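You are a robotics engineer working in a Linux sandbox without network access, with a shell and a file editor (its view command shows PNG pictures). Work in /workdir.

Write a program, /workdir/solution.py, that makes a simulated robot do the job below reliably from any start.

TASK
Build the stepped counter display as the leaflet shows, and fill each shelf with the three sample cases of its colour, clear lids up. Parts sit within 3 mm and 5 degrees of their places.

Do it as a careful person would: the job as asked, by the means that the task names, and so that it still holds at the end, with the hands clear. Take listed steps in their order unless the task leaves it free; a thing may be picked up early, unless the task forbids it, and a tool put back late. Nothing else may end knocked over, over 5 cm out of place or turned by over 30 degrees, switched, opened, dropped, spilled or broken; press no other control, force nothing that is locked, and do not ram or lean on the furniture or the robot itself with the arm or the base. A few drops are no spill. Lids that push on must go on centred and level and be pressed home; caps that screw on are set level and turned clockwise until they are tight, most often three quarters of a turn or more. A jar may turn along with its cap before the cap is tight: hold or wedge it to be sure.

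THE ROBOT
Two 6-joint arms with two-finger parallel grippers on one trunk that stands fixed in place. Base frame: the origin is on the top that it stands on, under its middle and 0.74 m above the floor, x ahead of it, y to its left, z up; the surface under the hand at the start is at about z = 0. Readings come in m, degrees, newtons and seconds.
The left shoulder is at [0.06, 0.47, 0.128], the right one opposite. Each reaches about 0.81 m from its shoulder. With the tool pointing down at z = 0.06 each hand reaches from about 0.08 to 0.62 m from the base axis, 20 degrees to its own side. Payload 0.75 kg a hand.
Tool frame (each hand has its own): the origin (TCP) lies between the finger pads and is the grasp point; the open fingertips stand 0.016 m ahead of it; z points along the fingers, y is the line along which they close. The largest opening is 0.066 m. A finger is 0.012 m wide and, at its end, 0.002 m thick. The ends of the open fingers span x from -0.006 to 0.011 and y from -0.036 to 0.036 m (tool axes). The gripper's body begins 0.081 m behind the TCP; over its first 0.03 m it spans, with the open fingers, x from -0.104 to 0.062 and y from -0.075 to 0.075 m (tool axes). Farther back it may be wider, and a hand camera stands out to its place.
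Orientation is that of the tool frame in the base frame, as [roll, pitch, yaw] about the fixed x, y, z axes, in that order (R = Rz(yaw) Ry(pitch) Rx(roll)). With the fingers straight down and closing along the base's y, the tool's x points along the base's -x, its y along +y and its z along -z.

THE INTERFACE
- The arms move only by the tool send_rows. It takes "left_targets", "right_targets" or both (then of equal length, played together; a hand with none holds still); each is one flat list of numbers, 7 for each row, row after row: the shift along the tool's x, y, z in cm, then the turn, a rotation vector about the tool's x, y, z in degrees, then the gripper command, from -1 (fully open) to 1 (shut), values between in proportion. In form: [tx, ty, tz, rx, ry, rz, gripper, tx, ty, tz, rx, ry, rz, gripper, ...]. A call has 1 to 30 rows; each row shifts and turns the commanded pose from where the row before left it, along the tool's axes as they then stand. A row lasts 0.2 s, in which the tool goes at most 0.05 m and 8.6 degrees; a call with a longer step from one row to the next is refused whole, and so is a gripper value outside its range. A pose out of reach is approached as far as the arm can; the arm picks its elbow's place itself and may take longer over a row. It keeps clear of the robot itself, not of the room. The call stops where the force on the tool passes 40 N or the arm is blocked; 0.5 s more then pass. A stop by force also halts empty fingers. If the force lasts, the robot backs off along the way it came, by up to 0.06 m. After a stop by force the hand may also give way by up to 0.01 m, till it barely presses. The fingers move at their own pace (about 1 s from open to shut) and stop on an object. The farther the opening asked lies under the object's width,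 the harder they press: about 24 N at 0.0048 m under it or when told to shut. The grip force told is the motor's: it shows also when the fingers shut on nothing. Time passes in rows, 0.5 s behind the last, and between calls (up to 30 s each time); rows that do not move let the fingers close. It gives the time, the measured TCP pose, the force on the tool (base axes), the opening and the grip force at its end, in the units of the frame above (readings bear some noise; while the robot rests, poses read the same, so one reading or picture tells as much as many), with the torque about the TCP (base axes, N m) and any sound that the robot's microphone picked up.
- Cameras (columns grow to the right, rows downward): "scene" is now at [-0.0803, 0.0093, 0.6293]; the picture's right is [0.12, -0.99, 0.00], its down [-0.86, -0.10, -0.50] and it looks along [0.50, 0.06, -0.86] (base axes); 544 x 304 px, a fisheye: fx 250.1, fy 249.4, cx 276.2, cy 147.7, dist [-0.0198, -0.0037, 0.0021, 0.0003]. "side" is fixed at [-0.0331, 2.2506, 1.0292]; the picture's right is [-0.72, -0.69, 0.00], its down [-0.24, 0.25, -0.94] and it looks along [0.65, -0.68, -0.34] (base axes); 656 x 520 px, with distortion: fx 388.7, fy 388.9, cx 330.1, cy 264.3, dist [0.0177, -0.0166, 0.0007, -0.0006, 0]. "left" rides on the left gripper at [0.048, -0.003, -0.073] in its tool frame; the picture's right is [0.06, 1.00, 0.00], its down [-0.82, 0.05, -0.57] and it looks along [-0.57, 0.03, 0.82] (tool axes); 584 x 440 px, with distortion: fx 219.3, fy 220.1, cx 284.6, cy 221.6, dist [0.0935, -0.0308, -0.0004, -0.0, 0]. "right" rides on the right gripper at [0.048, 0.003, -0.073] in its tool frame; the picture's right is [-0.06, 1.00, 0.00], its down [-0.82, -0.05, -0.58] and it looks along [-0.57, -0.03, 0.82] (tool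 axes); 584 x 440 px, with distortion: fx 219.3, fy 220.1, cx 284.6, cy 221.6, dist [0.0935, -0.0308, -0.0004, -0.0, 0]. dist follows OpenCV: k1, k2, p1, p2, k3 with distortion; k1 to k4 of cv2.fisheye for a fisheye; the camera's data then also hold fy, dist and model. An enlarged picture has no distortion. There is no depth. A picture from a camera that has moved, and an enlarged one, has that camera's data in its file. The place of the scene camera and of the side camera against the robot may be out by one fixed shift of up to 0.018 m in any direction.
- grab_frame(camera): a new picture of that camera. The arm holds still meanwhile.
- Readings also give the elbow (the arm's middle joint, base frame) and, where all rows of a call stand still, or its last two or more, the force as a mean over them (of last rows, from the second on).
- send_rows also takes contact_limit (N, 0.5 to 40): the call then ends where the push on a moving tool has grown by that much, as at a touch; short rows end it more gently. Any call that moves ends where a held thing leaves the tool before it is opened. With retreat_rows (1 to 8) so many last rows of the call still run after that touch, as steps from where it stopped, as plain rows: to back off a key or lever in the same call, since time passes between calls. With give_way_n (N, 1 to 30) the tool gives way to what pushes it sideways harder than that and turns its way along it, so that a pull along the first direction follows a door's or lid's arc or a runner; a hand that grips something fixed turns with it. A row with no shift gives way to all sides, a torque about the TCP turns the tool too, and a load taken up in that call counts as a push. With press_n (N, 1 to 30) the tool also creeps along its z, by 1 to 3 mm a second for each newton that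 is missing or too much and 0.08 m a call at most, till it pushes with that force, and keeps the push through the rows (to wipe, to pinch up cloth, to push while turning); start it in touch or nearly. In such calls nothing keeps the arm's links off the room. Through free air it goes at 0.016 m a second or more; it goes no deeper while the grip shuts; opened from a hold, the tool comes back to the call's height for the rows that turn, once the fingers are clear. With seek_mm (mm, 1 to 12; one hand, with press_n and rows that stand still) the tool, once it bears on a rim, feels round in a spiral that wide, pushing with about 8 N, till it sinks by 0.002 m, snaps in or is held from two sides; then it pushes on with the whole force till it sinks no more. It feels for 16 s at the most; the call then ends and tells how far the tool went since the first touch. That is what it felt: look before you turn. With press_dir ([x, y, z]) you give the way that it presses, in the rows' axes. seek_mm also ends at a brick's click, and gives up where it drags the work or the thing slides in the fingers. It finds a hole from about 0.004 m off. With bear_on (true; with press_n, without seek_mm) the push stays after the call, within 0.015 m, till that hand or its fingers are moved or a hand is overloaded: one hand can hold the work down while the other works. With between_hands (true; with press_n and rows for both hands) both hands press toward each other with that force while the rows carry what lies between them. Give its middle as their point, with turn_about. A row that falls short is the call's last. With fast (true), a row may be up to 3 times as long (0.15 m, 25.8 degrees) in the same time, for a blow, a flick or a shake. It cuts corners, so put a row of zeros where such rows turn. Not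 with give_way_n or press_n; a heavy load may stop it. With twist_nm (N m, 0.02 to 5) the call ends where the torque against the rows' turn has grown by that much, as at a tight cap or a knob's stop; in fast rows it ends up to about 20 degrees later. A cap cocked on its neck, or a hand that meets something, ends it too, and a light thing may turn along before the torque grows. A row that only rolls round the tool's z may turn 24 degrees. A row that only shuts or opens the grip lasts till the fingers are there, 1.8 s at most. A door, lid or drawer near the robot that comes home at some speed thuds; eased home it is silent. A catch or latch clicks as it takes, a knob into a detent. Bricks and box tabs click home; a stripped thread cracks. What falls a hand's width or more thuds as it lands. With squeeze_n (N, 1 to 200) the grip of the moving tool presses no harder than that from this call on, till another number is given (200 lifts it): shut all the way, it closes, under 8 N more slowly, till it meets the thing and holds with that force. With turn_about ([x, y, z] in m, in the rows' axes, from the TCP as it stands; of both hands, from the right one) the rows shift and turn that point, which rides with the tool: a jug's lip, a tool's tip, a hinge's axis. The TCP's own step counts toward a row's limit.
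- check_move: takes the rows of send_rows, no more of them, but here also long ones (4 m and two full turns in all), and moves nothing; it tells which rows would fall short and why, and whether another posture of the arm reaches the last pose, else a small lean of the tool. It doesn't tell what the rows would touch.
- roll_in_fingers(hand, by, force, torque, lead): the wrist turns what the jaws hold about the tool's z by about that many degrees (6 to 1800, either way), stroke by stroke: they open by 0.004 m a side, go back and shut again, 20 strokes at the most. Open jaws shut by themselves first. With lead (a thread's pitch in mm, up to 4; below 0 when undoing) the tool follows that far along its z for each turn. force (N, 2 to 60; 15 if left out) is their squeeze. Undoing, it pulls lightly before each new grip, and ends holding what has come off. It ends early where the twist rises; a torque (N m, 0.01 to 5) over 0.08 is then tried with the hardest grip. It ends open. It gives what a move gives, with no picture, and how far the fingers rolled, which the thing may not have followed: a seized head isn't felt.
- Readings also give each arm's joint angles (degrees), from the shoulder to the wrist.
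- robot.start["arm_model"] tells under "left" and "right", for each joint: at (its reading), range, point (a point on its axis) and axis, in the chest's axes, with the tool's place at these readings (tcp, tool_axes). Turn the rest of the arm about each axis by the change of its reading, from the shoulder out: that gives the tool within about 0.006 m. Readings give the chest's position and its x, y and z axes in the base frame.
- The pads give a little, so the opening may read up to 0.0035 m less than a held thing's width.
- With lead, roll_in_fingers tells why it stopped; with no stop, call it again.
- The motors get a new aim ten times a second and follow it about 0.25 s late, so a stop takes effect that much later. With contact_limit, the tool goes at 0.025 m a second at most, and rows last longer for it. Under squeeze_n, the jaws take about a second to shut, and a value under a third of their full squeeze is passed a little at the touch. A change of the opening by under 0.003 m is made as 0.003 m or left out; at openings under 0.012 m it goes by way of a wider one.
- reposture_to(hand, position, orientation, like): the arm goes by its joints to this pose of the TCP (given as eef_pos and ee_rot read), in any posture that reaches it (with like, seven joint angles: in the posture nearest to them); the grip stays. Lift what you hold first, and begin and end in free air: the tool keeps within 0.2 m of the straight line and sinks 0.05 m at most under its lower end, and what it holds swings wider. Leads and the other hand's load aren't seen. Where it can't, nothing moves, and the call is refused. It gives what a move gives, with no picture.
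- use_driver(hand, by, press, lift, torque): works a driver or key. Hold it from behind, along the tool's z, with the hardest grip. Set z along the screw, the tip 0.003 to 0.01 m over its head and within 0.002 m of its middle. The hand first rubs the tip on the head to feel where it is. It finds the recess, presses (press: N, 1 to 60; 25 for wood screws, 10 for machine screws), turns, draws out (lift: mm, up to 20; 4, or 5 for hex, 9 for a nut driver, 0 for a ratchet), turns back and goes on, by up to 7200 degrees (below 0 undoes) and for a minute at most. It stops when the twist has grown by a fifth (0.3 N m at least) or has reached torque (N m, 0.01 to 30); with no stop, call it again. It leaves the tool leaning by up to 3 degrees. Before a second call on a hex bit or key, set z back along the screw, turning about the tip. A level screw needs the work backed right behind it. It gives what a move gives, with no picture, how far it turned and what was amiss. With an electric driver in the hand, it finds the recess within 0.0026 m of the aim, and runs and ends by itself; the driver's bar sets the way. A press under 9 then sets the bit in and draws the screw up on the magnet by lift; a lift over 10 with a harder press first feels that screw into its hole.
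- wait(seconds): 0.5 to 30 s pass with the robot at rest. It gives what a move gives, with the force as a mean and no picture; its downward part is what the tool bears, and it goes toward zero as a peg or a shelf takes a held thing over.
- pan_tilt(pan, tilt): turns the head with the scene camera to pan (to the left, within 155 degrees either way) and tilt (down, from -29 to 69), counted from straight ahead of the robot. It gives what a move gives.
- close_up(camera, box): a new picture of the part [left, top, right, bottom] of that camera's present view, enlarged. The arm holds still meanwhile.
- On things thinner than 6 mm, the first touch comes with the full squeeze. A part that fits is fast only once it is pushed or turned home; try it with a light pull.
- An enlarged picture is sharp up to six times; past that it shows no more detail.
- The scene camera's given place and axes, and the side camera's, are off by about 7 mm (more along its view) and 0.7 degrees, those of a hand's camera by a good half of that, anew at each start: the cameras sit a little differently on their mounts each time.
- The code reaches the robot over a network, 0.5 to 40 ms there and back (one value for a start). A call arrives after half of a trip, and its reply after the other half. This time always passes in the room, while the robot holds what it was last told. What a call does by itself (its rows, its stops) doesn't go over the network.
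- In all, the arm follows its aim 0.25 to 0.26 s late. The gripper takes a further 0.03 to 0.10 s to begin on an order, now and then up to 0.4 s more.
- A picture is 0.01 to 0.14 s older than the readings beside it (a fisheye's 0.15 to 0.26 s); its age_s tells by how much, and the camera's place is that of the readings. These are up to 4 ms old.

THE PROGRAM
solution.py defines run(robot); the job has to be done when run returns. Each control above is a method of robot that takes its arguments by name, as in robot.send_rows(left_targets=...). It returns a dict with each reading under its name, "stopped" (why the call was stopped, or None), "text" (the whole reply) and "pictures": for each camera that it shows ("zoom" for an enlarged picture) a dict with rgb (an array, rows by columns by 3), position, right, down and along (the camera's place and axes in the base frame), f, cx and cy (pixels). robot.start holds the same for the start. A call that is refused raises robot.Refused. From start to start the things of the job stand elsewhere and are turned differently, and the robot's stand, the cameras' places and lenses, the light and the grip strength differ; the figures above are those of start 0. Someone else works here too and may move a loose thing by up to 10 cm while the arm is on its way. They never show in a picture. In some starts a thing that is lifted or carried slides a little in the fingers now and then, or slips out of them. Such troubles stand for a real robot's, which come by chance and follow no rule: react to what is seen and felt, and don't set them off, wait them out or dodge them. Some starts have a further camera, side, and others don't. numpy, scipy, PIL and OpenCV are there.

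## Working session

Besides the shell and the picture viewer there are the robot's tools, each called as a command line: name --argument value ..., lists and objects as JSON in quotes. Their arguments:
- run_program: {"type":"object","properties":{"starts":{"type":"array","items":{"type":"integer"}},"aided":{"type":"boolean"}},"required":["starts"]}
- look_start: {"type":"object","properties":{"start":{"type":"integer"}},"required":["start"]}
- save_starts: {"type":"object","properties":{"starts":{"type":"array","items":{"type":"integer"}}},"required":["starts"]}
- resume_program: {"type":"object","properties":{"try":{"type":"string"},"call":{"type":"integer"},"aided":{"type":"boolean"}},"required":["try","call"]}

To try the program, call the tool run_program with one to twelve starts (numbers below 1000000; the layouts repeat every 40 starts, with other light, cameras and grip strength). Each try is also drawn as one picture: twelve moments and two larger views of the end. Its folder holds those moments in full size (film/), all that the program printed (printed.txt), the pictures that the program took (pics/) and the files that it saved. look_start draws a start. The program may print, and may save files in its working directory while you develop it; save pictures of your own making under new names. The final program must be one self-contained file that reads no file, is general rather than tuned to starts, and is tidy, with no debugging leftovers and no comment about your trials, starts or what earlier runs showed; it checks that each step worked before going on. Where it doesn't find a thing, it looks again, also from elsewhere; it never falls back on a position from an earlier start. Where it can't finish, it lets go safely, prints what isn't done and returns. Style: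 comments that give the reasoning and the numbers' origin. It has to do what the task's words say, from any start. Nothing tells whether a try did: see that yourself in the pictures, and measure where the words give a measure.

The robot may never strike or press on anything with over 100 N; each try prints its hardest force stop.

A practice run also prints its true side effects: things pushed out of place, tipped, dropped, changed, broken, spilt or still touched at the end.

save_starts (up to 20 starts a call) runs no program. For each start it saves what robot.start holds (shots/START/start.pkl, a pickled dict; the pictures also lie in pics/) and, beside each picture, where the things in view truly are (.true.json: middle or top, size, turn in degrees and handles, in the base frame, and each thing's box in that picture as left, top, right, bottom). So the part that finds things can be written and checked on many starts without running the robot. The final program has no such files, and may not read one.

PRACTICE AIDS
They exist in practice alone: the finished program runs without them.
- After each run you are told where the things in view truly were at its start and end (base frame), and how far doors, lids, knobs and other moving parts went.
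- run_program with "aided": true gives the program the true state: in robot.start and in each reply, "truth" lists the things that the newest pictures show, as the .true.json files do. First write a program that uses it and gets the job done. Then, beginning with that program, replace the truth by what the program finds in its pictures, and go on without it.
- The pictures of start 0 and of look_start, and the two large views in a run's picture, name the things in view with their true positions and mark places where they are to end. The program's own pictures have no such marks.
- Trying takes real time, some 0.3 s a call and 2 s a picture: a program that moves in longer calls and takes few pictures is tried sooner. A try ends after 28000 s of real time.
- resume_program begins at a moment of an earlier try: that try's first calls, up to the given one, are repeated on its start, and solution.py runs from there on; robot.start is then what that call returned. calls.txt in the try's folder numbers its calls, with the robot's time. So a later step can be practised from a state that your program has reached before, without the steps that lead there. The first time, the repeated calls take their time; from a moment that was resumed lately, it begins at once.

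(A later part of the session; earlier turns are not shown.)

run_program --starts '[230,231,232,233,234,235,236,237,238,239]'

```text
start 230: the program ran to its end; ended at 1135 s after 1011 calls; force stops 0; side effects: none; picture: runs/083_start230/film.png
truly, at the start (base frame, m): display plinth middle [0.541, 0.016, 0.011], turned 168.0 degrees; stepped cheek middle [0.53, 0.187, 0.055], turned 90.0 degrees; stepped cheek middle [0.53, 0.235, 0.055], turned 90.0 degrees; display shelf middle [0.551, -0.285, 0.009], turned 76.0 degrees; sample case middle [0.53, 0.345, 0.013], turned 83.0 degrees; sample case middle [0.605, 0.285, 0.013], turned 83.0 degrees; sample case middle [0.363, 0.309, 0.009], turned -8.0 degrees; display shelf middle [0.479, -0.267, 0.009], turned 76.0 degrees; sample case middle [0.605, 0.405, 0.013], turned 93.0 degrees; sample case middle [0.455, 0.285, 0.013], turned 93.0 degrees; sample case middle [0.453, 0.402, 0.013], turned 79.0 degrees; display shelf middle [0.623, -0.303, 0.009], turned 76.0 degrees; sample case middle [0.426, 0.338, 0.013], turned 99.0 degrees; sample case middle [0.53, 0.405, 0.013], turned 88.0 degrees; sample case middle [0.605, 0.345, 0.013], turned 88.0 degrees; header sign middle [0.419, -0.252, 0.042], turned 76.0 degrees
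truly, at the end (base frame, m): display plinth middle [0.448, 0.011, 0.011], turned 70.0 degrees; stepped cheek middle [0.419, -0.072, 0.06], turned -110.0 degrees; stepped cheek middle [0.478, 0.094, 0.06], turned -110.0 degrees; display shelf middle [0.392, 0.031, 0.038], turned 70.0 degrees; sample case middle [0.411, 0.081, 0.046], turned 160.0 degrees; sample case middle [0.393, 0.03, 0.046], turned 70.0 degrees; sample case middle [0.374, -0.02, 0.046], turned -19.0 degrees; display shelf middle [0.441, 0.014, 0.06], turned 70.0 degrees; sample case middle [0.423, -0.038, 0.068], turned 160.0 degrees; sample case middle [0.442, 0.014, 0.068], turned 160.0 degrees; sample case middle [0.46, 0.065, 0.068], turned 160.0 degrees; display shelf middle [0.49, -0.003, 0.082], turned 70.0 degrees; sample case middle [0.509, 0.048, 0.09], turned 70.0 degrees; sample case middle [0.472, -0.054, 0.09], turned 160.0 degrees; sample case middle [0.491, -0.003, 0.09], turned 160.0 degrees; header sign middle [0.521, -0.014, 0.119], turned -109.0 degrees
Trying again: the right arm stopped: stopped in row 6 (right hand): the held thing left the tool; the commanded pose is now the measured one
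Trying again: the case is not where it was
The display is built and filled.

start 231: the program ran to its end; ended at 1029 s after 957 calls; force stops 0; side effects: none; picture: runs/083_start231/film.png
truly, at the start (base frame, m): display plinth middle [0.529, -0.06, 0.011], turned -6.0 degrees; stepped cheek middle [0.53, 0.137, 0.055], turned 90.0 degrees; stepped cheek middle [0.53, 0.185, 0.055], turned 90.0 degrees; display shelf middle [0.547, -0.34, 0.009], turned 100.0 degrees; sample case middle [0.361, 0.223, 0.009], turned -27.0 degrees; sample case middle [0.605, 0.235, 0.013], turned 83.0 degrees; sample case middle [0.455, 0.355, 0.013], turned 83.0 degrees; display shelf middle [0.474, -0.353, 0.009], turned 100.0 degrees; sample case middle [0.589, 0.356, 0.013], turned 56.0 degrees; sample case middle [0.542, 0.231, 0.013], turned 77.0 degrees; sample case middle [0.553, 0.283, 0.013], turned 94.0 degrees; display shelf middle [0.62, -0.327, 0.009], turned 100.0 degrees; sample case middle [0.484, 0.299, 0.013], turned -162.0 degrees; sample case middle [0.365, 0.288, 0.009], turned -153.0 degrees; sample case middle [0.363, 0.351, 0.009], turned 80.0 degrees; header sign middle [0.413, -0.364, 0.042], turned 100.0 degrees
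truly, at the end (base frame, m): display plinth middle [0.454, -0.049, 0.011], turned -140.0 degrees; stepped cheek middle [0.387, -0.106, 0.06], turned -140.0 degrees; stepped cheek middle [0.522, 0.006, 0.06], turned -140.0 degrees; display shelf middle [0.417, -0.004, 0.038], turned 40.0 degrees; sample case middle [0.375, -0.038, 0.046], turned -50.0 degrees; sample case middle [0.417, -0.004, 0.046], turned 40.0 degrees; sample case middle [0.459, 0.03, 0.046], turned 130.0 degrees; display shelf middle [0.45, -0.044, 0.06], turned 40.0 degrees; sample case middle [0.492, -0.01, 0.068], turned 40.0 degrees; sample case middle [0.449, -0.044, 0.068], turned 130.0 degrees; sample case middle [0.408, -0.079, 0.068], turned 130.0 degrees; display shelf middle [0.483, -0.084, 0.082], turned 40.0 degrees; sample case middle [0.442, -0.119, 0.09], turned -140.0 degrees; sample case middle [0.525, -0.05, 0.09], turned 130.0 degrees; sample case middle [0.483, -0.085, 0.09], turned 40.0 degrees; header sign middle [0.504, -0.109, 0.119], turned 40.0 degrees
The display is built and filled.

start 232: the program ran to its end; ended at 1058 s after 1002 calls; force stops 0; side effects: none; picture: runs/083_start232/film.png
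truly, at the start (base frame, m): display plinth middle [0.622, -0.022, 0.011], turned 94.0 degrees; stepped cheek middle [0.53, 0.137, 0.055], turned 90.0 degrees; stepped cheek middle [0.53, 0.185, 0.055], turned 90.0 degrees; display shelf middle [0.547, -0.331, 0.009], turned 110.0 degrees; sample case middle [0.362, 0.302, 0.009], turned -54.0 degrees; sample case middle [0.605, 0.235, 0.013], turned 83.0 degrees; sample case middle [0.468, 0.376, 0.013], turned 106.0 degrees; display shelf middle [0.477, -0.356, 0.009], turned 110.0 degrees; sample case middle [0.605, 0.355, 0.013], turned 93.0 degrees; sample case middle [0.455, 0.235, 0.013], turned 93.0 degrees; sample case middle [0.537, 0.27, 0.013], turned 116.0 degrees; display shelf middle [0.617, -0.306, 0.009], turned 110.0 degrees; sample case middle [0.455, 0.295, 0.013], turned 98.0 degrees; sample case middle [0.53, 0.355, 0.013], turned 88.0 degrees; sample case middle [0.605, 0.295, 0.013], turned 88.0 degrees; header sign middle [0.419, -0.377, 0.042], turned 110.0 degrees
truly, at the end (base frame, m): display plinth middle [0.434, -0.037, 0.011], turned -151.0 degrees; stepped cheek middle [0.358, -0.081, 0.06], turned -151.0 degrees; stepped cheek middle [0.511, 0.006, 0.06], turned -150.0 degrees; display shelf middle [0.405, 0.014, 0.038], turned 30.0 degrees; sample case middle [0.359, -0.012, 0.046], turned -150.0 degrees; sample case middle [0.405, 0.014, 0.046], turned 30.0 degrees; sample case middle [0.452, 0.041, 0.046], turned 119.0 degrees; display shelf middle [0.43, -0.031, 0.06], turned 30.0 degrees; sample case middle [0.478, -0.004, 0.068], turned 119.0 degrees; sample case middle [0.43, -0.032, 0.068], turned 120.0 degrees; sample case middle [0.384, -0.058, 0.068], turned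 120.0 degrees; display shelf middle [0.456, -0.076, 0.082], turned -150.0 degrees; sample case middle [0.503, -0.051, 0.09], turned 120.0 degrees; sample case middle [0.409, -0.103, 0.09], turned 120.0 degrees; sample case middle [0.456, -0.077, 0.09], turned 120.0 degrees; header sign middle [0.472, -0.105, 0.119], turned 30.0 degrees
The display is built and filled.

start 233: the program ran to its end; ended at 1062 s after 953 calls; force stops 0; side effects: none; picture: runs/083_start233/film.png
truly, at the start (base frame, m): display plinth middle [0.5, -0.041, 0.011], turned 93.0 degrees; stepped cheek middle [0.538, 0.125, 0.055], turned 91.0 degrees; stepped cheek middle [0.538, 0.173, 0.055], turned 91.0 degrees; display shelf middle [0.53, -0.314, 0.009], turned 100.0 degrees; sample case middle [0.536, 0.283, 0.013], turned 84.0 degrees; sample case middle [0.612, 0.224, 0.013], turned 84.0 degrees; sample case middle [0.461, 0.342, 0.013], turned 84.0 degrees; display shelf middle [0.457, -0.326, 0.009], turned 100.0 degrees; sample case middle [0.611, 0.344, 0.013], turned 94.0 degrees; sample case middle [0.361, 0.278, 0.009], turned -48.0 degrees; sample case middle [0.537, 0.223, 0.013], turned 99.0 degrees; display shelf middle [0.603, -0.301, 0.009], turned 100.0 degrees; sample case middle [0.45, 0.248, 0.013], turned -29.0 degrees; sample case middle [0.536, 0.343, 0.013], turned 89.0 degrees; sample case middle [0.611, 0.284, 0.013], turned 89.0 degrees; header sign middle [0.396, -0.336, 0.042], turned 100.0 degrees
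truly, at the end (base frame, m): display plinth middle [0.428, -0.042, 0.011], turned -161.0 degrees; stepped cheek middle [0.345, -0.071, 0.06], turned -161.0 degrees; stepped cheek middle [0.511, -0.014, 0.06], turned -161.0 degrees; display shelf middle [0.408, 0.013, 0.038], turned 19.0 degrees; sample case middle [0.358, -0.005, 0.046], turned 109.0 degrees; sample case middle [0.409, 0.013, 0.046], turned 19.0 degrees; sample case middle [0.46, 0.031, 0.046], turned 109.0 degrees; display shelf middle [0.425, -0.036, 0.06], turned -161.0 degrees; sample case middle [0.374, -0.053, 0.068], turned 109.0 degrees; sample case middle [0.425, -0.036, 0.068], turned 19.0 degrees; sample case middle [0.476, -0.019, 0.068], turned 109.0 degrees; display shelf middle [0.443, -0.085, 0.082], turned 19.0 degrees; sample case middle [0.391, -0.103, 0.09], turned 19.0 degrees; sample case middle [0.495, -0.067, 0.09], turned 109.0 degrees; sample case middle [0.443, -0.085, 0.09], turned 109.0 degrees; header sign middle [0.453, -0.115, 0.119], turned 19.0 degrees
The display is built and filled.

start 234: the program ran to its end; ended at 1044 s after 931 calls; force stops 0; side effects: none; picture: runs/083_start234/film.png
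truly, at the start (base frame, m): display plinth middle [0.554, -0.044, 0.011], turned 178.0 degrees; stepped cheek middle [0.531, 0.136, 0.055], turned 87.0 degrees; stepped cheek middle [0.534, 0.184, 0.055], turned 87.0 degrees; display shelf middle [0.533, -0.307, 0.009], turned 99.0 degrees; sample case middle [0.539, 0.294, 0.013], turned 80.0 degrees; sample case middle [0.366, 0.275, 0.009], turned -17.0 degrees; sample case middle [0.365, 0.346, 0.009], turned 133.0 degrees; display shelf middle [0.46, -0.319, 0.009], turned 99.0 degrees; sample case middle [0.617, 0.35, 0.013], turned 90.0 degrees; sample case middle [0.461, 0.237, 0.013], turned 90.0 degrees; sample case middle [0.536, 0.234, 0.013], turned 95.0 degrees; display shelf middle [0.606, -0.295, 0.009], turned 99.0 degrees; sample case middle [0.455, 0.352, 0.013], turned -108.0 degrees; sample case middle [0.535, 0.368, 0.013], turned 73.0 degrees; sample case middle [0.593, 0.252, 0.013], turned -84.0 degrees; header sign middle [0.399, -0.328, 0.042], turned 99.0 degrees
truly, at the end (base frame, m): display plinth middle [0.441, -0.038, 0.011], turned 41.0 degrees; stepped cheek middle [0.375, -0.096, 0.06], turned -139.0 degrees; stepped cheek middle [0.509, 0.019, 0.06], turned -139.0 degrees; display shelf middle [0.403, 0.007, 0.038], turned 41.0 degrees; sample case middle [0.404, 0.006, 0.046], turned 131.0 degrees; sample case middle [0.363, -0.029, 0.046], turned -49.0 degrees; sample case middle [0.444, 0.041, 0.046], turned -139.0 degrees; display shelf middle [0.437, -0.033, 0.06], turned 41.0 degrees; sample case middle [0.479, 0.003, 0.068], turned 131.0 degrees; sample case middle [0.397, -0.068, 0.068], turned 130.0 degrees; sample case middle [0.438, -0.033, 0.068], turned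 131.0 degrees; display shelf middle [0.471, -0.072, 0.082], turned 41.0 degrees; sample case middle [0.512, -0.037, 0.09], turned -49.0 degrees; sample case middle [0.471, -0.073, 0.09], turned 130.0 degrees; sample case middle [0.429, -0.108, 0.09], turned -49.0 degrees; header sign middle [0.492, -0.097, 0.119], turned 41.0 degrees
Trying again: the case is not where it was
The display is built and filled.

start 235: the program ran to its end; ended at 1147 s after 1059 calls; force stops 0; side effects: none; picture: runs/083_start235/film.png
truly, at the start (base frame, m): display plinth middle [0.532, -0.05, 0.011], turned -88.0 degrees; stepped cheek middle [0.545, 0.148, 0.055], turned 91.0 degrees; stepped cheek middle [0.544, 0.196, 0.055], turned 91.0 degrees; display shelf middle [0.567, -0.345, 0.009], turned 92.0 degrees; sample case middle [0.541, 0.306, 0.013], turned 84.0 degrees; sample case middle [0.618, 0.248, 0.013], turned 84.0 degrees; sample case middle [0.484, 0.366, 0.013], turned -156.0 degrees; display shelf middle [0.493, -0.348, 0.009], turned 92.0 degrees; sample case middle [0.615, 0.368, 0.013], turned 94.0 degrees; sample case middle [0.438, 0.296, 0.013], turned -90.0 degrees; sample case middle [0.543, 0.246, 0.013], turned 99.0 degrees; display shelf middle [0.641, -0.342, 0.009], turned 92.0 degrees; sample case middle [0.365, 0.349, 0.009], turned 120.0 degrees; sample case middle [0.54, 0.366, 0.013], turned 89.0 degrees; sample case middle [0.616, 0.308, 0.013], turned 89.0 degrees; header sign middle [0.431, -0.351, 0.042], turned 92.0 degrees
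truly, at the end (base frame, m): display plinth middle [0.471, -0.029, 0.011], turned 40.0 degrees; stepped cheek middle [0.404, -0.086, 0.06], turned -140.0 degrees; stepped cheek middle [0.538, 0.028, 0.06], turned -140.0 degrees; display shelf middle [0.433, 0.017, 0.038], turned 40.0 degrees; sample case middle [0.392, -0.018, 0.046], turned 130.0 degrees; sample case middle [0.434, 0.017, 0.046], turned 40.0 degrees; sample case middle [0.474, 0.051, 0.046], turned -50.0 degrees; display shelf middle [0.466, -0.023, 0.06], turned 40.0 degrees; sample case middle [0.508, 0.012, 0.068], turned 130.0 degrees; sample case middle [0.425, -0.059, 0.068], turned -50.0 degrees; sample case middle [0.466, -0.024, 0.068], turned 130.0 degrees; display shelf middle [0.499, -0.063, 0.082], turned 40.0 degrees; sample case middle [0.541, -0.029, 0.09], turned -140.0 degrees; sample case middle [0.459, -0.098, 0.09], turned 130.0 degrees; sample case middle [0.5, -0.063, 0.09], turned 130.0 degrees; header sign middle [0.521, -0.088, 0.119], turned 40.0 degrees
Trying again: the right arm stopped: stopped in row 6 (right hand): the held thing left the tool; the commanded pose is now the measured one
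The display is built and filled.

start 236: the program ran to its end; ended at 1028 s after 974 calls; force stops 0; side effects: none; picture: runs/083_start236/film.png
truly, at the start (base frame, m): display plinth middle [0.52, -0.025, 0.011], turned 111.0 degrees; stepped cheek middle [0.53, 0.187, 0.055], turned 90.0 degrees; stepped cheek middle [0.53, 0.235, 0.055], turned 90.0 degrees; display shelf middle [0.542, -0.322, 0.009], turned 82.0 degrees; sample case middle [0.361, 0.394, 0.009], turned 180.0 degrees; sample case middle [0.605, 0.285, 0.013], turned 83.0 degrees; sample case middle [0.443, 0.42, 0.013], turned 47.0 degrees; display shelf middle [0.468, -0.313, 0.009], turned 82.0 degrees; sample case middle [0.605, 0.405, 0.013], turned 93.0 degrees; sample case middle [0.455, 0.285, 0.013], turned 93.0 degrees; sample case middle [0.519, 0.321, 0.013], turned 140.0 degrees; display shelf middle [0.615, -0.332, 0.009], turned 82.0 degrees; sample case middle [0.443, 0.354, 0.013], turned 31.0 degrees; sample case middle [0.53, 0.405, 0.013], turned 88.0 degrees; sample case middle [0.605, 0.345, 0.013], turned 88.0 degrees; header sign middle [0.407, -0.304, 0.042], turned 82.0 degrees
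truly, at the end (base frame, m): display plinth middle [0.457, 0.004, 0.011], turned -129.0 degrees; stepped cheek middle [0.513, 0.072, 0.06], turned -129.0 degrees; stepped cheek middle [0.402, -0.064, 0.06], turned -129.0 degrees; display shelf middle [0.411, 0.041, 0.038], turned -129.0 degrees; sample case middle [0.446, 0.083, 0.046], turned 141.0 degrees; sample case middle [0.412, 0.041, 0.046], turned 51.0 degrees; sample case middle [0.377, 0.0, 0.046], turned 141.0 degrees; display shelf middle [0.452, 0.008, 0.06], turned -129.0 degrees; sample case middle [0.452, 0.008, 0.068], turned 141.0 degrees; sample case middle [0.418, -0.034, 0.068], turned 140.0 degrees; sample case middle [0.486, 0.049, 0.068], turned -129.0 degrees; display shelf middle [0.491, -0.024, 0.082], turned 50.0 degrees; sample case middle [0.525, 0.018, 0.09], turned 140.0 degrees; sample case middle [0.457, -0.065, 0.09], turned 141.0 degrees; sample case middle [0.491, -0.025, 0.09], turned 141.0 degrees; header sign middle [0.517, -0.045, 0.119], turned -129.0 degrees
Trying again: the case has been moved
The display is built and filled.

start 237: the program ran to its end; ended at 1075 s after 964 calls; force stops 0; side effects: none; picture: runs/083_start237/film.png
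truly, at the start (base frame, m): display plinth middle [0.459, 0.007, 0.011], turned 74.0 degrees; stepped cheek middle [0.497, 0.193, 0.055], turned 93.0 degrees; stepped cheek middle [0.494, 0.241, 0.055], turned 93.0 degrees; display shelf middle [0.485, -0.276, 0.009], turned 91.0 degrees; sample case middle [0.488, 0.35, 0.013], turned 86.0 degrees; sample case middle [0.501, 0.285, 0.013], turned 80.0 degrees; sample case middle [0.409, 0.406, 0.013], turned 86.0 degrees; display shelf middle [0.411, -0.276, 0.009], turned 91.0 degrees; sample case middle [0.559, 0.415, 0.013], turned 96.0 degrees; sample case middle [0.47, 0.412, 0.013], turned -20.0 degrees; sample case middle [0.313, 0.398, 0.009], turned 4.0 degrees; display shelf middle [0.559, -0.275, 0.009], turned 91.0 degrees; sample case middle [0.399, 0.347, 0.013], turned 47.0 degrees; sample case middle [0.558, 0.284, 0.013], turned -86.0 degrees; sample case middle [0.562, 0.355, 0.013], turned 91.0 degrees; header sign middle [0.349, -0.277, 0.042], turned 91.0 degrees
truly, at the end (base frame, m): display plinth middle [0.441, -0.006, 0.011], turned -139.0 degrees; stepped cheek middle [0.374, -0.064, 0.06], turned -139.0 degrees; stepped cheek middle [0.508, 0.05, 0.06], turned -139.0 degrees; display shelf middle [0.402, 0.039, 0.038], turned 41.0 degrees; sample case middle [0.361, 0.003, 0.046], turned 130.0 degrees; sample case middle [0.403, 0.038, 0.046], turned 40.0 degrees; sample case middle [0.444, 0.074, 0.046], turned 130.0 degrees; display shelf middle [0.436, -0.001, 0.06], turned -139.0 degrees; sample case middle [0.477, 0.033, 0.068], turned 131.0 degrees; sample case middle [0.395, -0.037, 0.068], turned 41.0 degrees; sample case middle [0.436, -0.002, 0.068], turned -50.0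 degrees; display shelf middle [0.47, -0.041, 0.082], turned -139.0 degrees; sample case middle [0.511, -0.006, 0.09], turned 130.0 degrees; sample case middle [0.471, -0.041, 0.09], turned -50.0 degrees; sample case middle [0.429, -0.076, 0.09], turned 131.0 degrees; header sign middle [0.491, -0.065, 0.119], turned 41.0 degrees
Trying again: the right arm stopped: stopped in row 7 (right hand): the held thing left the tool; the commanded pose is now the measured one
The display is built and filled.

start 238: the program ran to its end; ended at 1017 s after 938 calls; force stops 0; side effects: none; picture: runs/083_start238/film.png
truly, at the start (base frame, m): display plinth middle [0.516, -0.038, 0.011], turned 177.0 degrees; stepped cheek middle [0.53, 0.137, 0.055], turned 89.0 degrees; stepped cheek middle [0.53, 0.185, 0.055], turned 89.0 degrees; display shelf middle [0.557, -0.305, 0.009], turned 95.0 degrees; sample case middle [0.551, 0.292, 0.013], turned 75.0 degrees; sample case middle [0.606, 0.234, 0.013], turned 82.0 degrees; sample case middle [0.417, 0.357, 0.013], turned 149.0 degrees; display shelf middle [0.483, -0.312, 0.009], turned 95.0 degrees; sample case middle [0.618, 0.366, 0.013], turned -180.0 degrees; sample case middle [0.456, 0.236, 0.013], turned 92.0 degrees; sample case middle [0.531, 0.235, 0.013], turned 97.0 degrees; display shelf middle [0.631, -0.298, 0.009], turned 95.0 degrees; sample case middle [0.493, 0.33, 0.013], turned -37.0 degrees; sample case middle [0.556, 0.358, 0.013], turned -101.0 degrees; sample case middle [0.607, 0.294, 0.013], turned 87.0 degrees; header sign middle [0.422, -0.317, 0.042], turned 95.0 degrees
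truly, at the end (base frame, m): display plinth middle [0.423, -0.037, 0.011], turned 30.0 degrees; stepped cheek middle [0.499, 0.007, 0.06], turned -150.0 degrees; stepped cheek middle [0.347, -0.082, 0.06], turned -150.0 degrees; display shelf middle [0.394, 0.014, 0.038], turned -150.0 degrees; sample case middle [0.347, -0.013, 0.046], turned 120.0 degrees; sample case middle [0.44, 0.042, 0.046], turned 30.0 degrees; sample case middle [0.394, 0.014, 0.046], turned -149.0 degrees; display shelf middle [0.42, -0.031, 0.06], turned 30.0 degrees; sample case middle [0.373, -0.058, 0.068], turned -150.0 degrees; sample case middle [0.466, -0.003, 0.068], turned -150.0 degrees; sample case middle [0.42, -0.031, 0.068], turned 120.0 degrees; display shelf middle [0.446, -0.075, 0.082], turned 30.0 degrees; sample case middle [0.4, -0.102, 0.09], turned 31.0 degrees; sample case middle [0.494, -0.048, 0.09], turned -59.0 degrees; sample case middle [0.447, -0.076, 0.09], turned 120.0 degrees; header sign middle [0.462, -0.104, 0.119], turned 30.0 degrees
The display is built and filled.

start 239: the program ran to its end; ended at 1073 s after 981 calls; force stops 0; side effects: none; picture: runs/083_start239/film.png
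truly, at the start (base frame, m): display plinth middle [0.531, -0.046, 0.011], turned 104.0 degrees; stepped cheek middle [0.53, 0.137, 0.055], turned 90.0 degrees; stepped cheek middle [0.53, 0.185, 0.055], turned 90.0 degrees; display shelf middle [0.534, -0.318, 0.009], turned 90.0 degrees; sample case middle [0.53, 0.295, 0.013], turned 83.0 degrees; sample case middle [0.605, 0.235, 0.013], turned 83.0 degrees; sample case middle [0.437, 0.359, 0.013], turned 8.0 degrees; display shelf middle [0.46, -0.317, 0.009], turned 90.0 degrees; sample case middle [0.605, 0.355, 0.013], turned 93.0 degrees; sample case middle [0.496, 0.238, 0.013], turned 153.0 degrees; sample case middle [0.361, 0.313, 0.009], turned -112.0 degrees; display shelf middle [0.608, -0.318, 0.009], turned 90.0 degrees; sample case middle [0.433, 0.296, 0.013], turned -61.0 degrees; sample case middle [0.53, 0.355, 0.013], turned 88.0 degrees; sample case middle [0.619, 0.29, 0.013], turned -178.0 degrees; header sign middle [0.398, -0.317, 0.042], turned 90.0 degrees
truly, at the end (base frame, m): display plinth middle [0.433, -0.045, 0.011], turned -139.0 degrees; stepped cheek middle [0.5, 0.013, 0.06], turned -139.0 degrees; stepped cheek middle [0.366, -0.103, 0.06], turned -139.0 degrees; display shelf middle [0.394, 0.0, 0.038], turned -139.0 degrees; sample case middle [0.434, 0.035, 0.046], turned 131.0 degrees; sample case middle [0.394, -0.001, 0.046], turned 41.0 degrees; sample case middle [0.353, -0.036, 0.046], turned 41.0 degrees; display shelf middle [0.428, -0.039, 0.06], turned 41.0 degrees; sample case middle [0.468, -0.004, 0.068], turned 131.0 degrees; sample case middle [0.388, -0.075, 0.068], turned -139.0 degrees; sample case middle [0.428, -0.04, 0.068], turned 131.0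 degrees; display shelf middle [0.462, -0.078, 0.082], turned 41.0 degrees; sample case middle [0.502, -0.044, 0.09], turned 41.0 degrees; sample case middle [0.421, -0.114, 0.09], turned 132.0 degrees; sample case middle [0.461, -0.079, 0.09], turned -139.0 degrees; header sign middle [0.484, -0.103, 0.119], turned -139.0 degrees
Trying again: the right arm stopped: stopped in row 10 (right hand): the held thing left the tool; the commanded pose is now the measured one
The display is built and filled.
```

```bash
cd /workdir/dev; python3 ends.py 83; cp v/t.png v/ends83.png; ls /workdir/runs/083_start230; cat ends.py
```

```text
calls.txt
film
film.png
pics
printed.txt
solution.py
# python3 ends.py RUN : the last enlarged scene picture of each try
import cv2,numpy as np,glob,sys,re
ims=[]
for d in sorted(glob.glob('../runs/%03d_start*'%int(sys.argv[1])),key=lambda d:int(d.split('start')[1])):
    f=sorted(glob.glob(d+'/pics/*.png'),key=lambda f:int(re.findall(r'(\d+)_[a-z]+\.png',f)[0]))[-1]
    p=cv2.imread(f); k=min(380/p.shape[1],330/p.shape[0]); p=cv2.resize(p,None,fx=k,fy=k,interpolation=cv2.INTER_AREA)
    p=np.pad(p,((0,330-p.shape[0]),(0,380-p.shape[1]),(0,0))); cv2.putText(p,d.split('start')[1],(3,18),0,0.7,(0,0,255),2); ims.append(p)
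while len(ims)%4: ims.append(ims[0]*0)
cv2.imwrite('v/t.png',np.vstack([np.hstack(ims[i:i+4]) for i in range(0,len(ims),4)]))
```

View /workdir/dev/v/t.png

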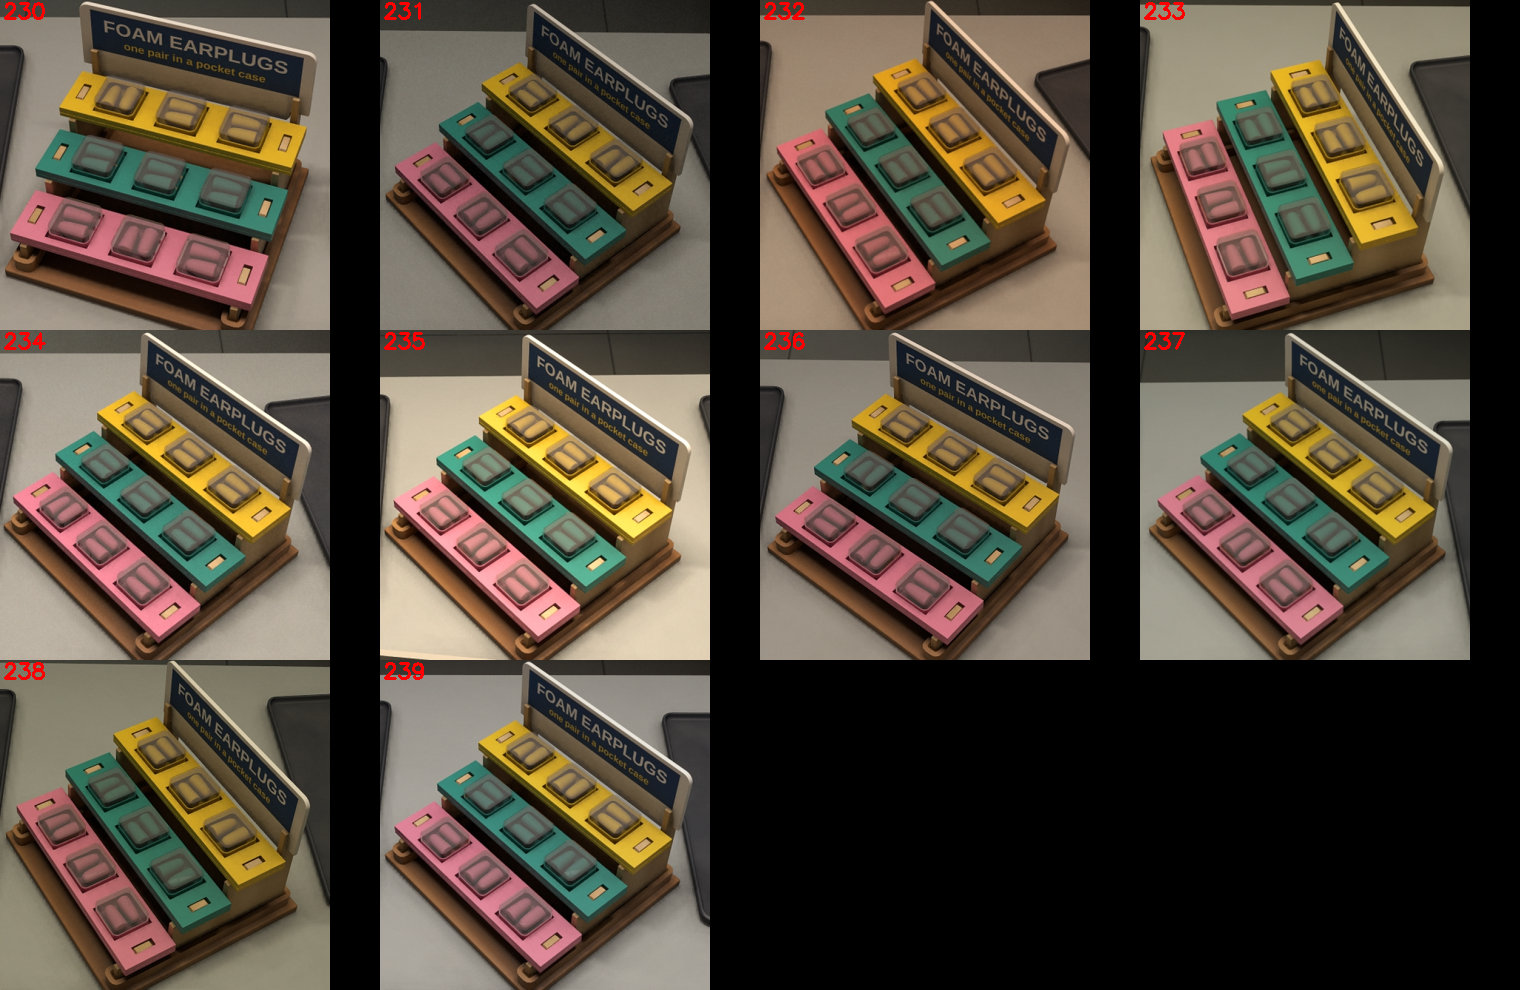

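```bash
cd /workdir/dev; cat > /tmp/measure.py <<'EOF'
import numpy as np, sys
# plinth, 2 cheeks, (shelf + 3 cases) x 3, header: x y turn, as reported at the end
D = {
230: "448 11 70;419 -72 -110;478 94 -110;392 31 70;411 81 160;393 30 70;374 -20 -19;441 14 70;423 -38 160;442 14 160;460 65 160;490 -3 70;509 48 70;472 -54 160;491 -3 160;521 -14 -109",
231: "454 -49 -140;387 -106 -140;522 6 -140;417 -4 40;375 -38 -50;417 -4 40;459 30 130;450 -44 40;492 -10 40;449 -44 130;408 -79 130;483 -84 40;442 -119 -140;525 -50 130;483 -85 40;504 -109 40",
232: "434 -37 -151;358 -81 -151;511 6 -150;405 14 30;359 -12 -150;405 14 30;452 41 119;430 -31 30;478 -4 119;430 -32 120;384 -58 120;456 -76 -150;503 -51 120;409 -103 120;456 -77 120;472 -105 30",
233: "428 -42 -161;345 -71 -161;511 -14 -161;408 13 19;358 -5 109;409 13 19;460 31 109;425 -36 -161;374 -53 109;425 -36 19;476 -19 109;443 -85 19;391 -103 19;495 -67 109;443 -85 109;453 -115 19",
234: "441 -38 41;375 -96 -139;509 19 -139;403 7 41;404 6 131;363 -29 -49;444 41 -139;437 -33 41;479 3 131;397 -68 130;438 -33 131;471 -72 41;512 -37 -49;471 -73 130;429 -108 -49;492 -97 41",
235: "471 -29 40;404 -86 -140;538 28 -140;433 17 40;392 -18 130;434 17 40;474 51 -50;466 -23 40;508 12 130;425 -59 -50;466 -24 130;499 -63 40;541 -29 -140;459 -98 130;500 -63 130;521 -88 40",
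236: "457 4 -129;513 72 -129;402 -64 -129;411 41 -129;446 83 141;412 41 51;377 0 141;452 8 -129;452 8 141;418 -34 140;486 49 -129;491 -24 50;525 18 140;457 -65 141;491 -25 141;517 -45 -129",
237: "441 -6 -139;374 -64 -139;508 50 -139;402 39 41;361 3 130;403 38 40;444 74 130;436 -1 -139;477 33 131;395 -37 41;436 -2 -50;470 -41 -139;511 -6 130;471 -41 -50;429 -76 131;491 -65 41",
238: "423 -37 30;499 7 -150;347 -82 -150;394 14 -150;347 -13 120;440 42 30;394 14 -149;420 -31 30;373 -58 -150;466 -3 -150;420 -31 120;446 -75 30;400 -102 31;494 -48 -59;447 -76 120;462 -104 30",
239: "433 -45 -139;500 13 -139;366 -103 -139;394 0 -139;434 35 131;394 -1 41;353 -36 41;428 -39 41;468 -4 131;388 -75 -139;428 -40 131;462 -78 41;502 -44 41;421 -114 132;461 -79 -139;484 -103 -139"}
for k, s in D.items():
    a = np.array([[float(v) for v in p.split()] for p in s.split(';')])
    t = np.radians(a[0, 2]); u = np.array([np.cos(t), np.sin(t)]); v = np.array([-u[1], u[0]])
    q = np.c_[(a[:, :2] - a[0, :2]) @ u, (a[:, :2] - a[0, :2]) @ v]
    if q[-1, 1] < 0: q = -q
    want_y = [0, 0, 0] + [-59] * 4 + [-7] * 4 + [45] * 4 + [77.5]
    want_x = [0, 88, 88] + [None] * 12 + [0]
    ex = [min(abs(abs(x) - w) for w in ((0, 54) if W is None else (W,))) for x, W in zip(q[:, 0], want_x)]
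    err = np.hypot(ex, q[:, 1] - want_y)
    print(k, 'worst offset %.1f mm' % err.max(), 'worst turn %.0f deg' % np.abs((a[:, 2] - a[0, 2] + 45) % 90 - 45).max())
EOF
python3 /tmp/measure.py; grep -n -i -E "start [0-9]|trial|earlier run|runs? show|debug|open\(|imwrite|pickle|truth|TODO|np\.save|np\.load" /workdir/solution.py; grep -n "print(" /workdir/solution.py; sed -n 1,60p /workdir/solution.py
```

```text
230 worst offset 1.7 mm worst turn 1 deg
231 worst offset 1.8 mm worst turn 0 deg
232 worst offset 1.6 mm worst turn 1 deg
233 worst offset 1.4 mm worst turn 0 deg
234 worst offset 1.9 mm worst turn 1 deg
235 worst offset 1.2 mm worst turn 0 deg
236 worst offset 1.6 mm worst turn 1 deg
237 worst offset 1.8 mm worst turn 1 deg
238 worst offset 2.0 mm worst turn 1 deg
239 worst offset 1.5 mm worst turn 1 deg
2425:                print('Trying again:', new)
2438:                print('While letting go:', trouble)
2449:        print('Giving up:', trouble)
2451:    print('Not in place: ' + ', '.join(undone) if undone else 'The display is built and filled.')
"""Builds the stepped counter display and fills it with the sample cases.

The order is the leaflet's: two cheeks into the plinth's grooves, the pink, teal and yellow shelves onto their
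tabs, three cases into each shelf, the header into the forks. Before the cheeks and again before the shelves the
plinth is slid to where the arms can work on it.

The arms are soft and their readings are off by more than the parts' play. So every thing has a model of its
edges, and before each grasp and each insertion the hand, the held part and the seat are fitted to fresh
pictures. Each part is inspected on its seat, a case also for its lid, before the next is fetched. When a step
fails, the hands are taken away, the table is surveyed anew, and the job goes on from how the things lie then.
A shelf or case that has fallen on its side or back is first laid down the right way up.
"""
from contextlib import suppress
from functools import cached_property
from itertools import combinations, product

import cv2
import numpy as np
from scipy.linalg import block_diag
from scipy.ndimage import gaussian_filter1d
from scipy.spatial import ConvexHull
from scipy.spatial.transform import Rotation

MM = 0.001
DEG = np.pi / 180
UP = np.array([0.0, 0.0, 1.0])


# ------------------------------------------------------------------ poses (4 x 4 matrices, metres)

def pose(at=(0, 0, 0), turn=None):
    T = np.eye(4)
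    T[:3, 3] = at
    if turn is not None:
        T[:3, :3] = turn
    return T


def rot(axis, degrees):
    c, s = np.cos(degrees * DEG), np.sin(degrees * DEG)
    return np.array({'x': [[1, 0, 0], [0, c, -s], [0, s, c]],
                     'y': [[c, 0, s], [0, 1, 0], [-s, 0, c]],
                     'z': [[c, -s, 0], [s, c, 0], [0, 0, 1]]}[axis], float)


def flat(x, y, z, yaw):
    """The pose of a thing that stands level."""
    return pose((x, y, z), rot('z', yaw))


def inv(T):
    return pose(-T[:3, :3].T @ T[:3, 3], T[:3, :3].T)


def carry(T, points):
    return np.asarray(points, float) @ T[:3, :3].T + T[:3, 3]


def from_step(step):
    return pose(step[:3], Rotation.from_rotvec(step[3:]).as_matrix())
```

```bash
cd /workdir/runs; for s in 230 235 237 239; do echo == $s; grep -n -i "left the tool" 083_start$s/calls.txt | cut -c1-220; done; head -3 083_start230/calls.txt | cut -c1-200; grep -n -E "^STEP|^SHELF|^HEADER|^CHEEK|^POCKET|^SLOT|^PLACE" /workdir/solution.py
```

```text
== 230
== 235
== 237
== 239
1 0.9 s reposture_to
2 4.0 s send_rows
3 4.9 s reposture_to
693:CHEEK_Y = 88  # grooves and slots lie this far from the middle
695:STEPS = {'pink': (60, 24), 'teal': (8, 46), 'yellow': (-44, 68)}  # the leaflet's order; tab's x and tread's height
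696:POCKETS, POCKET_FLOOR, SHELF_TOP = (54, -54, 0), 4, 9.9  # the middle one is filled last
```

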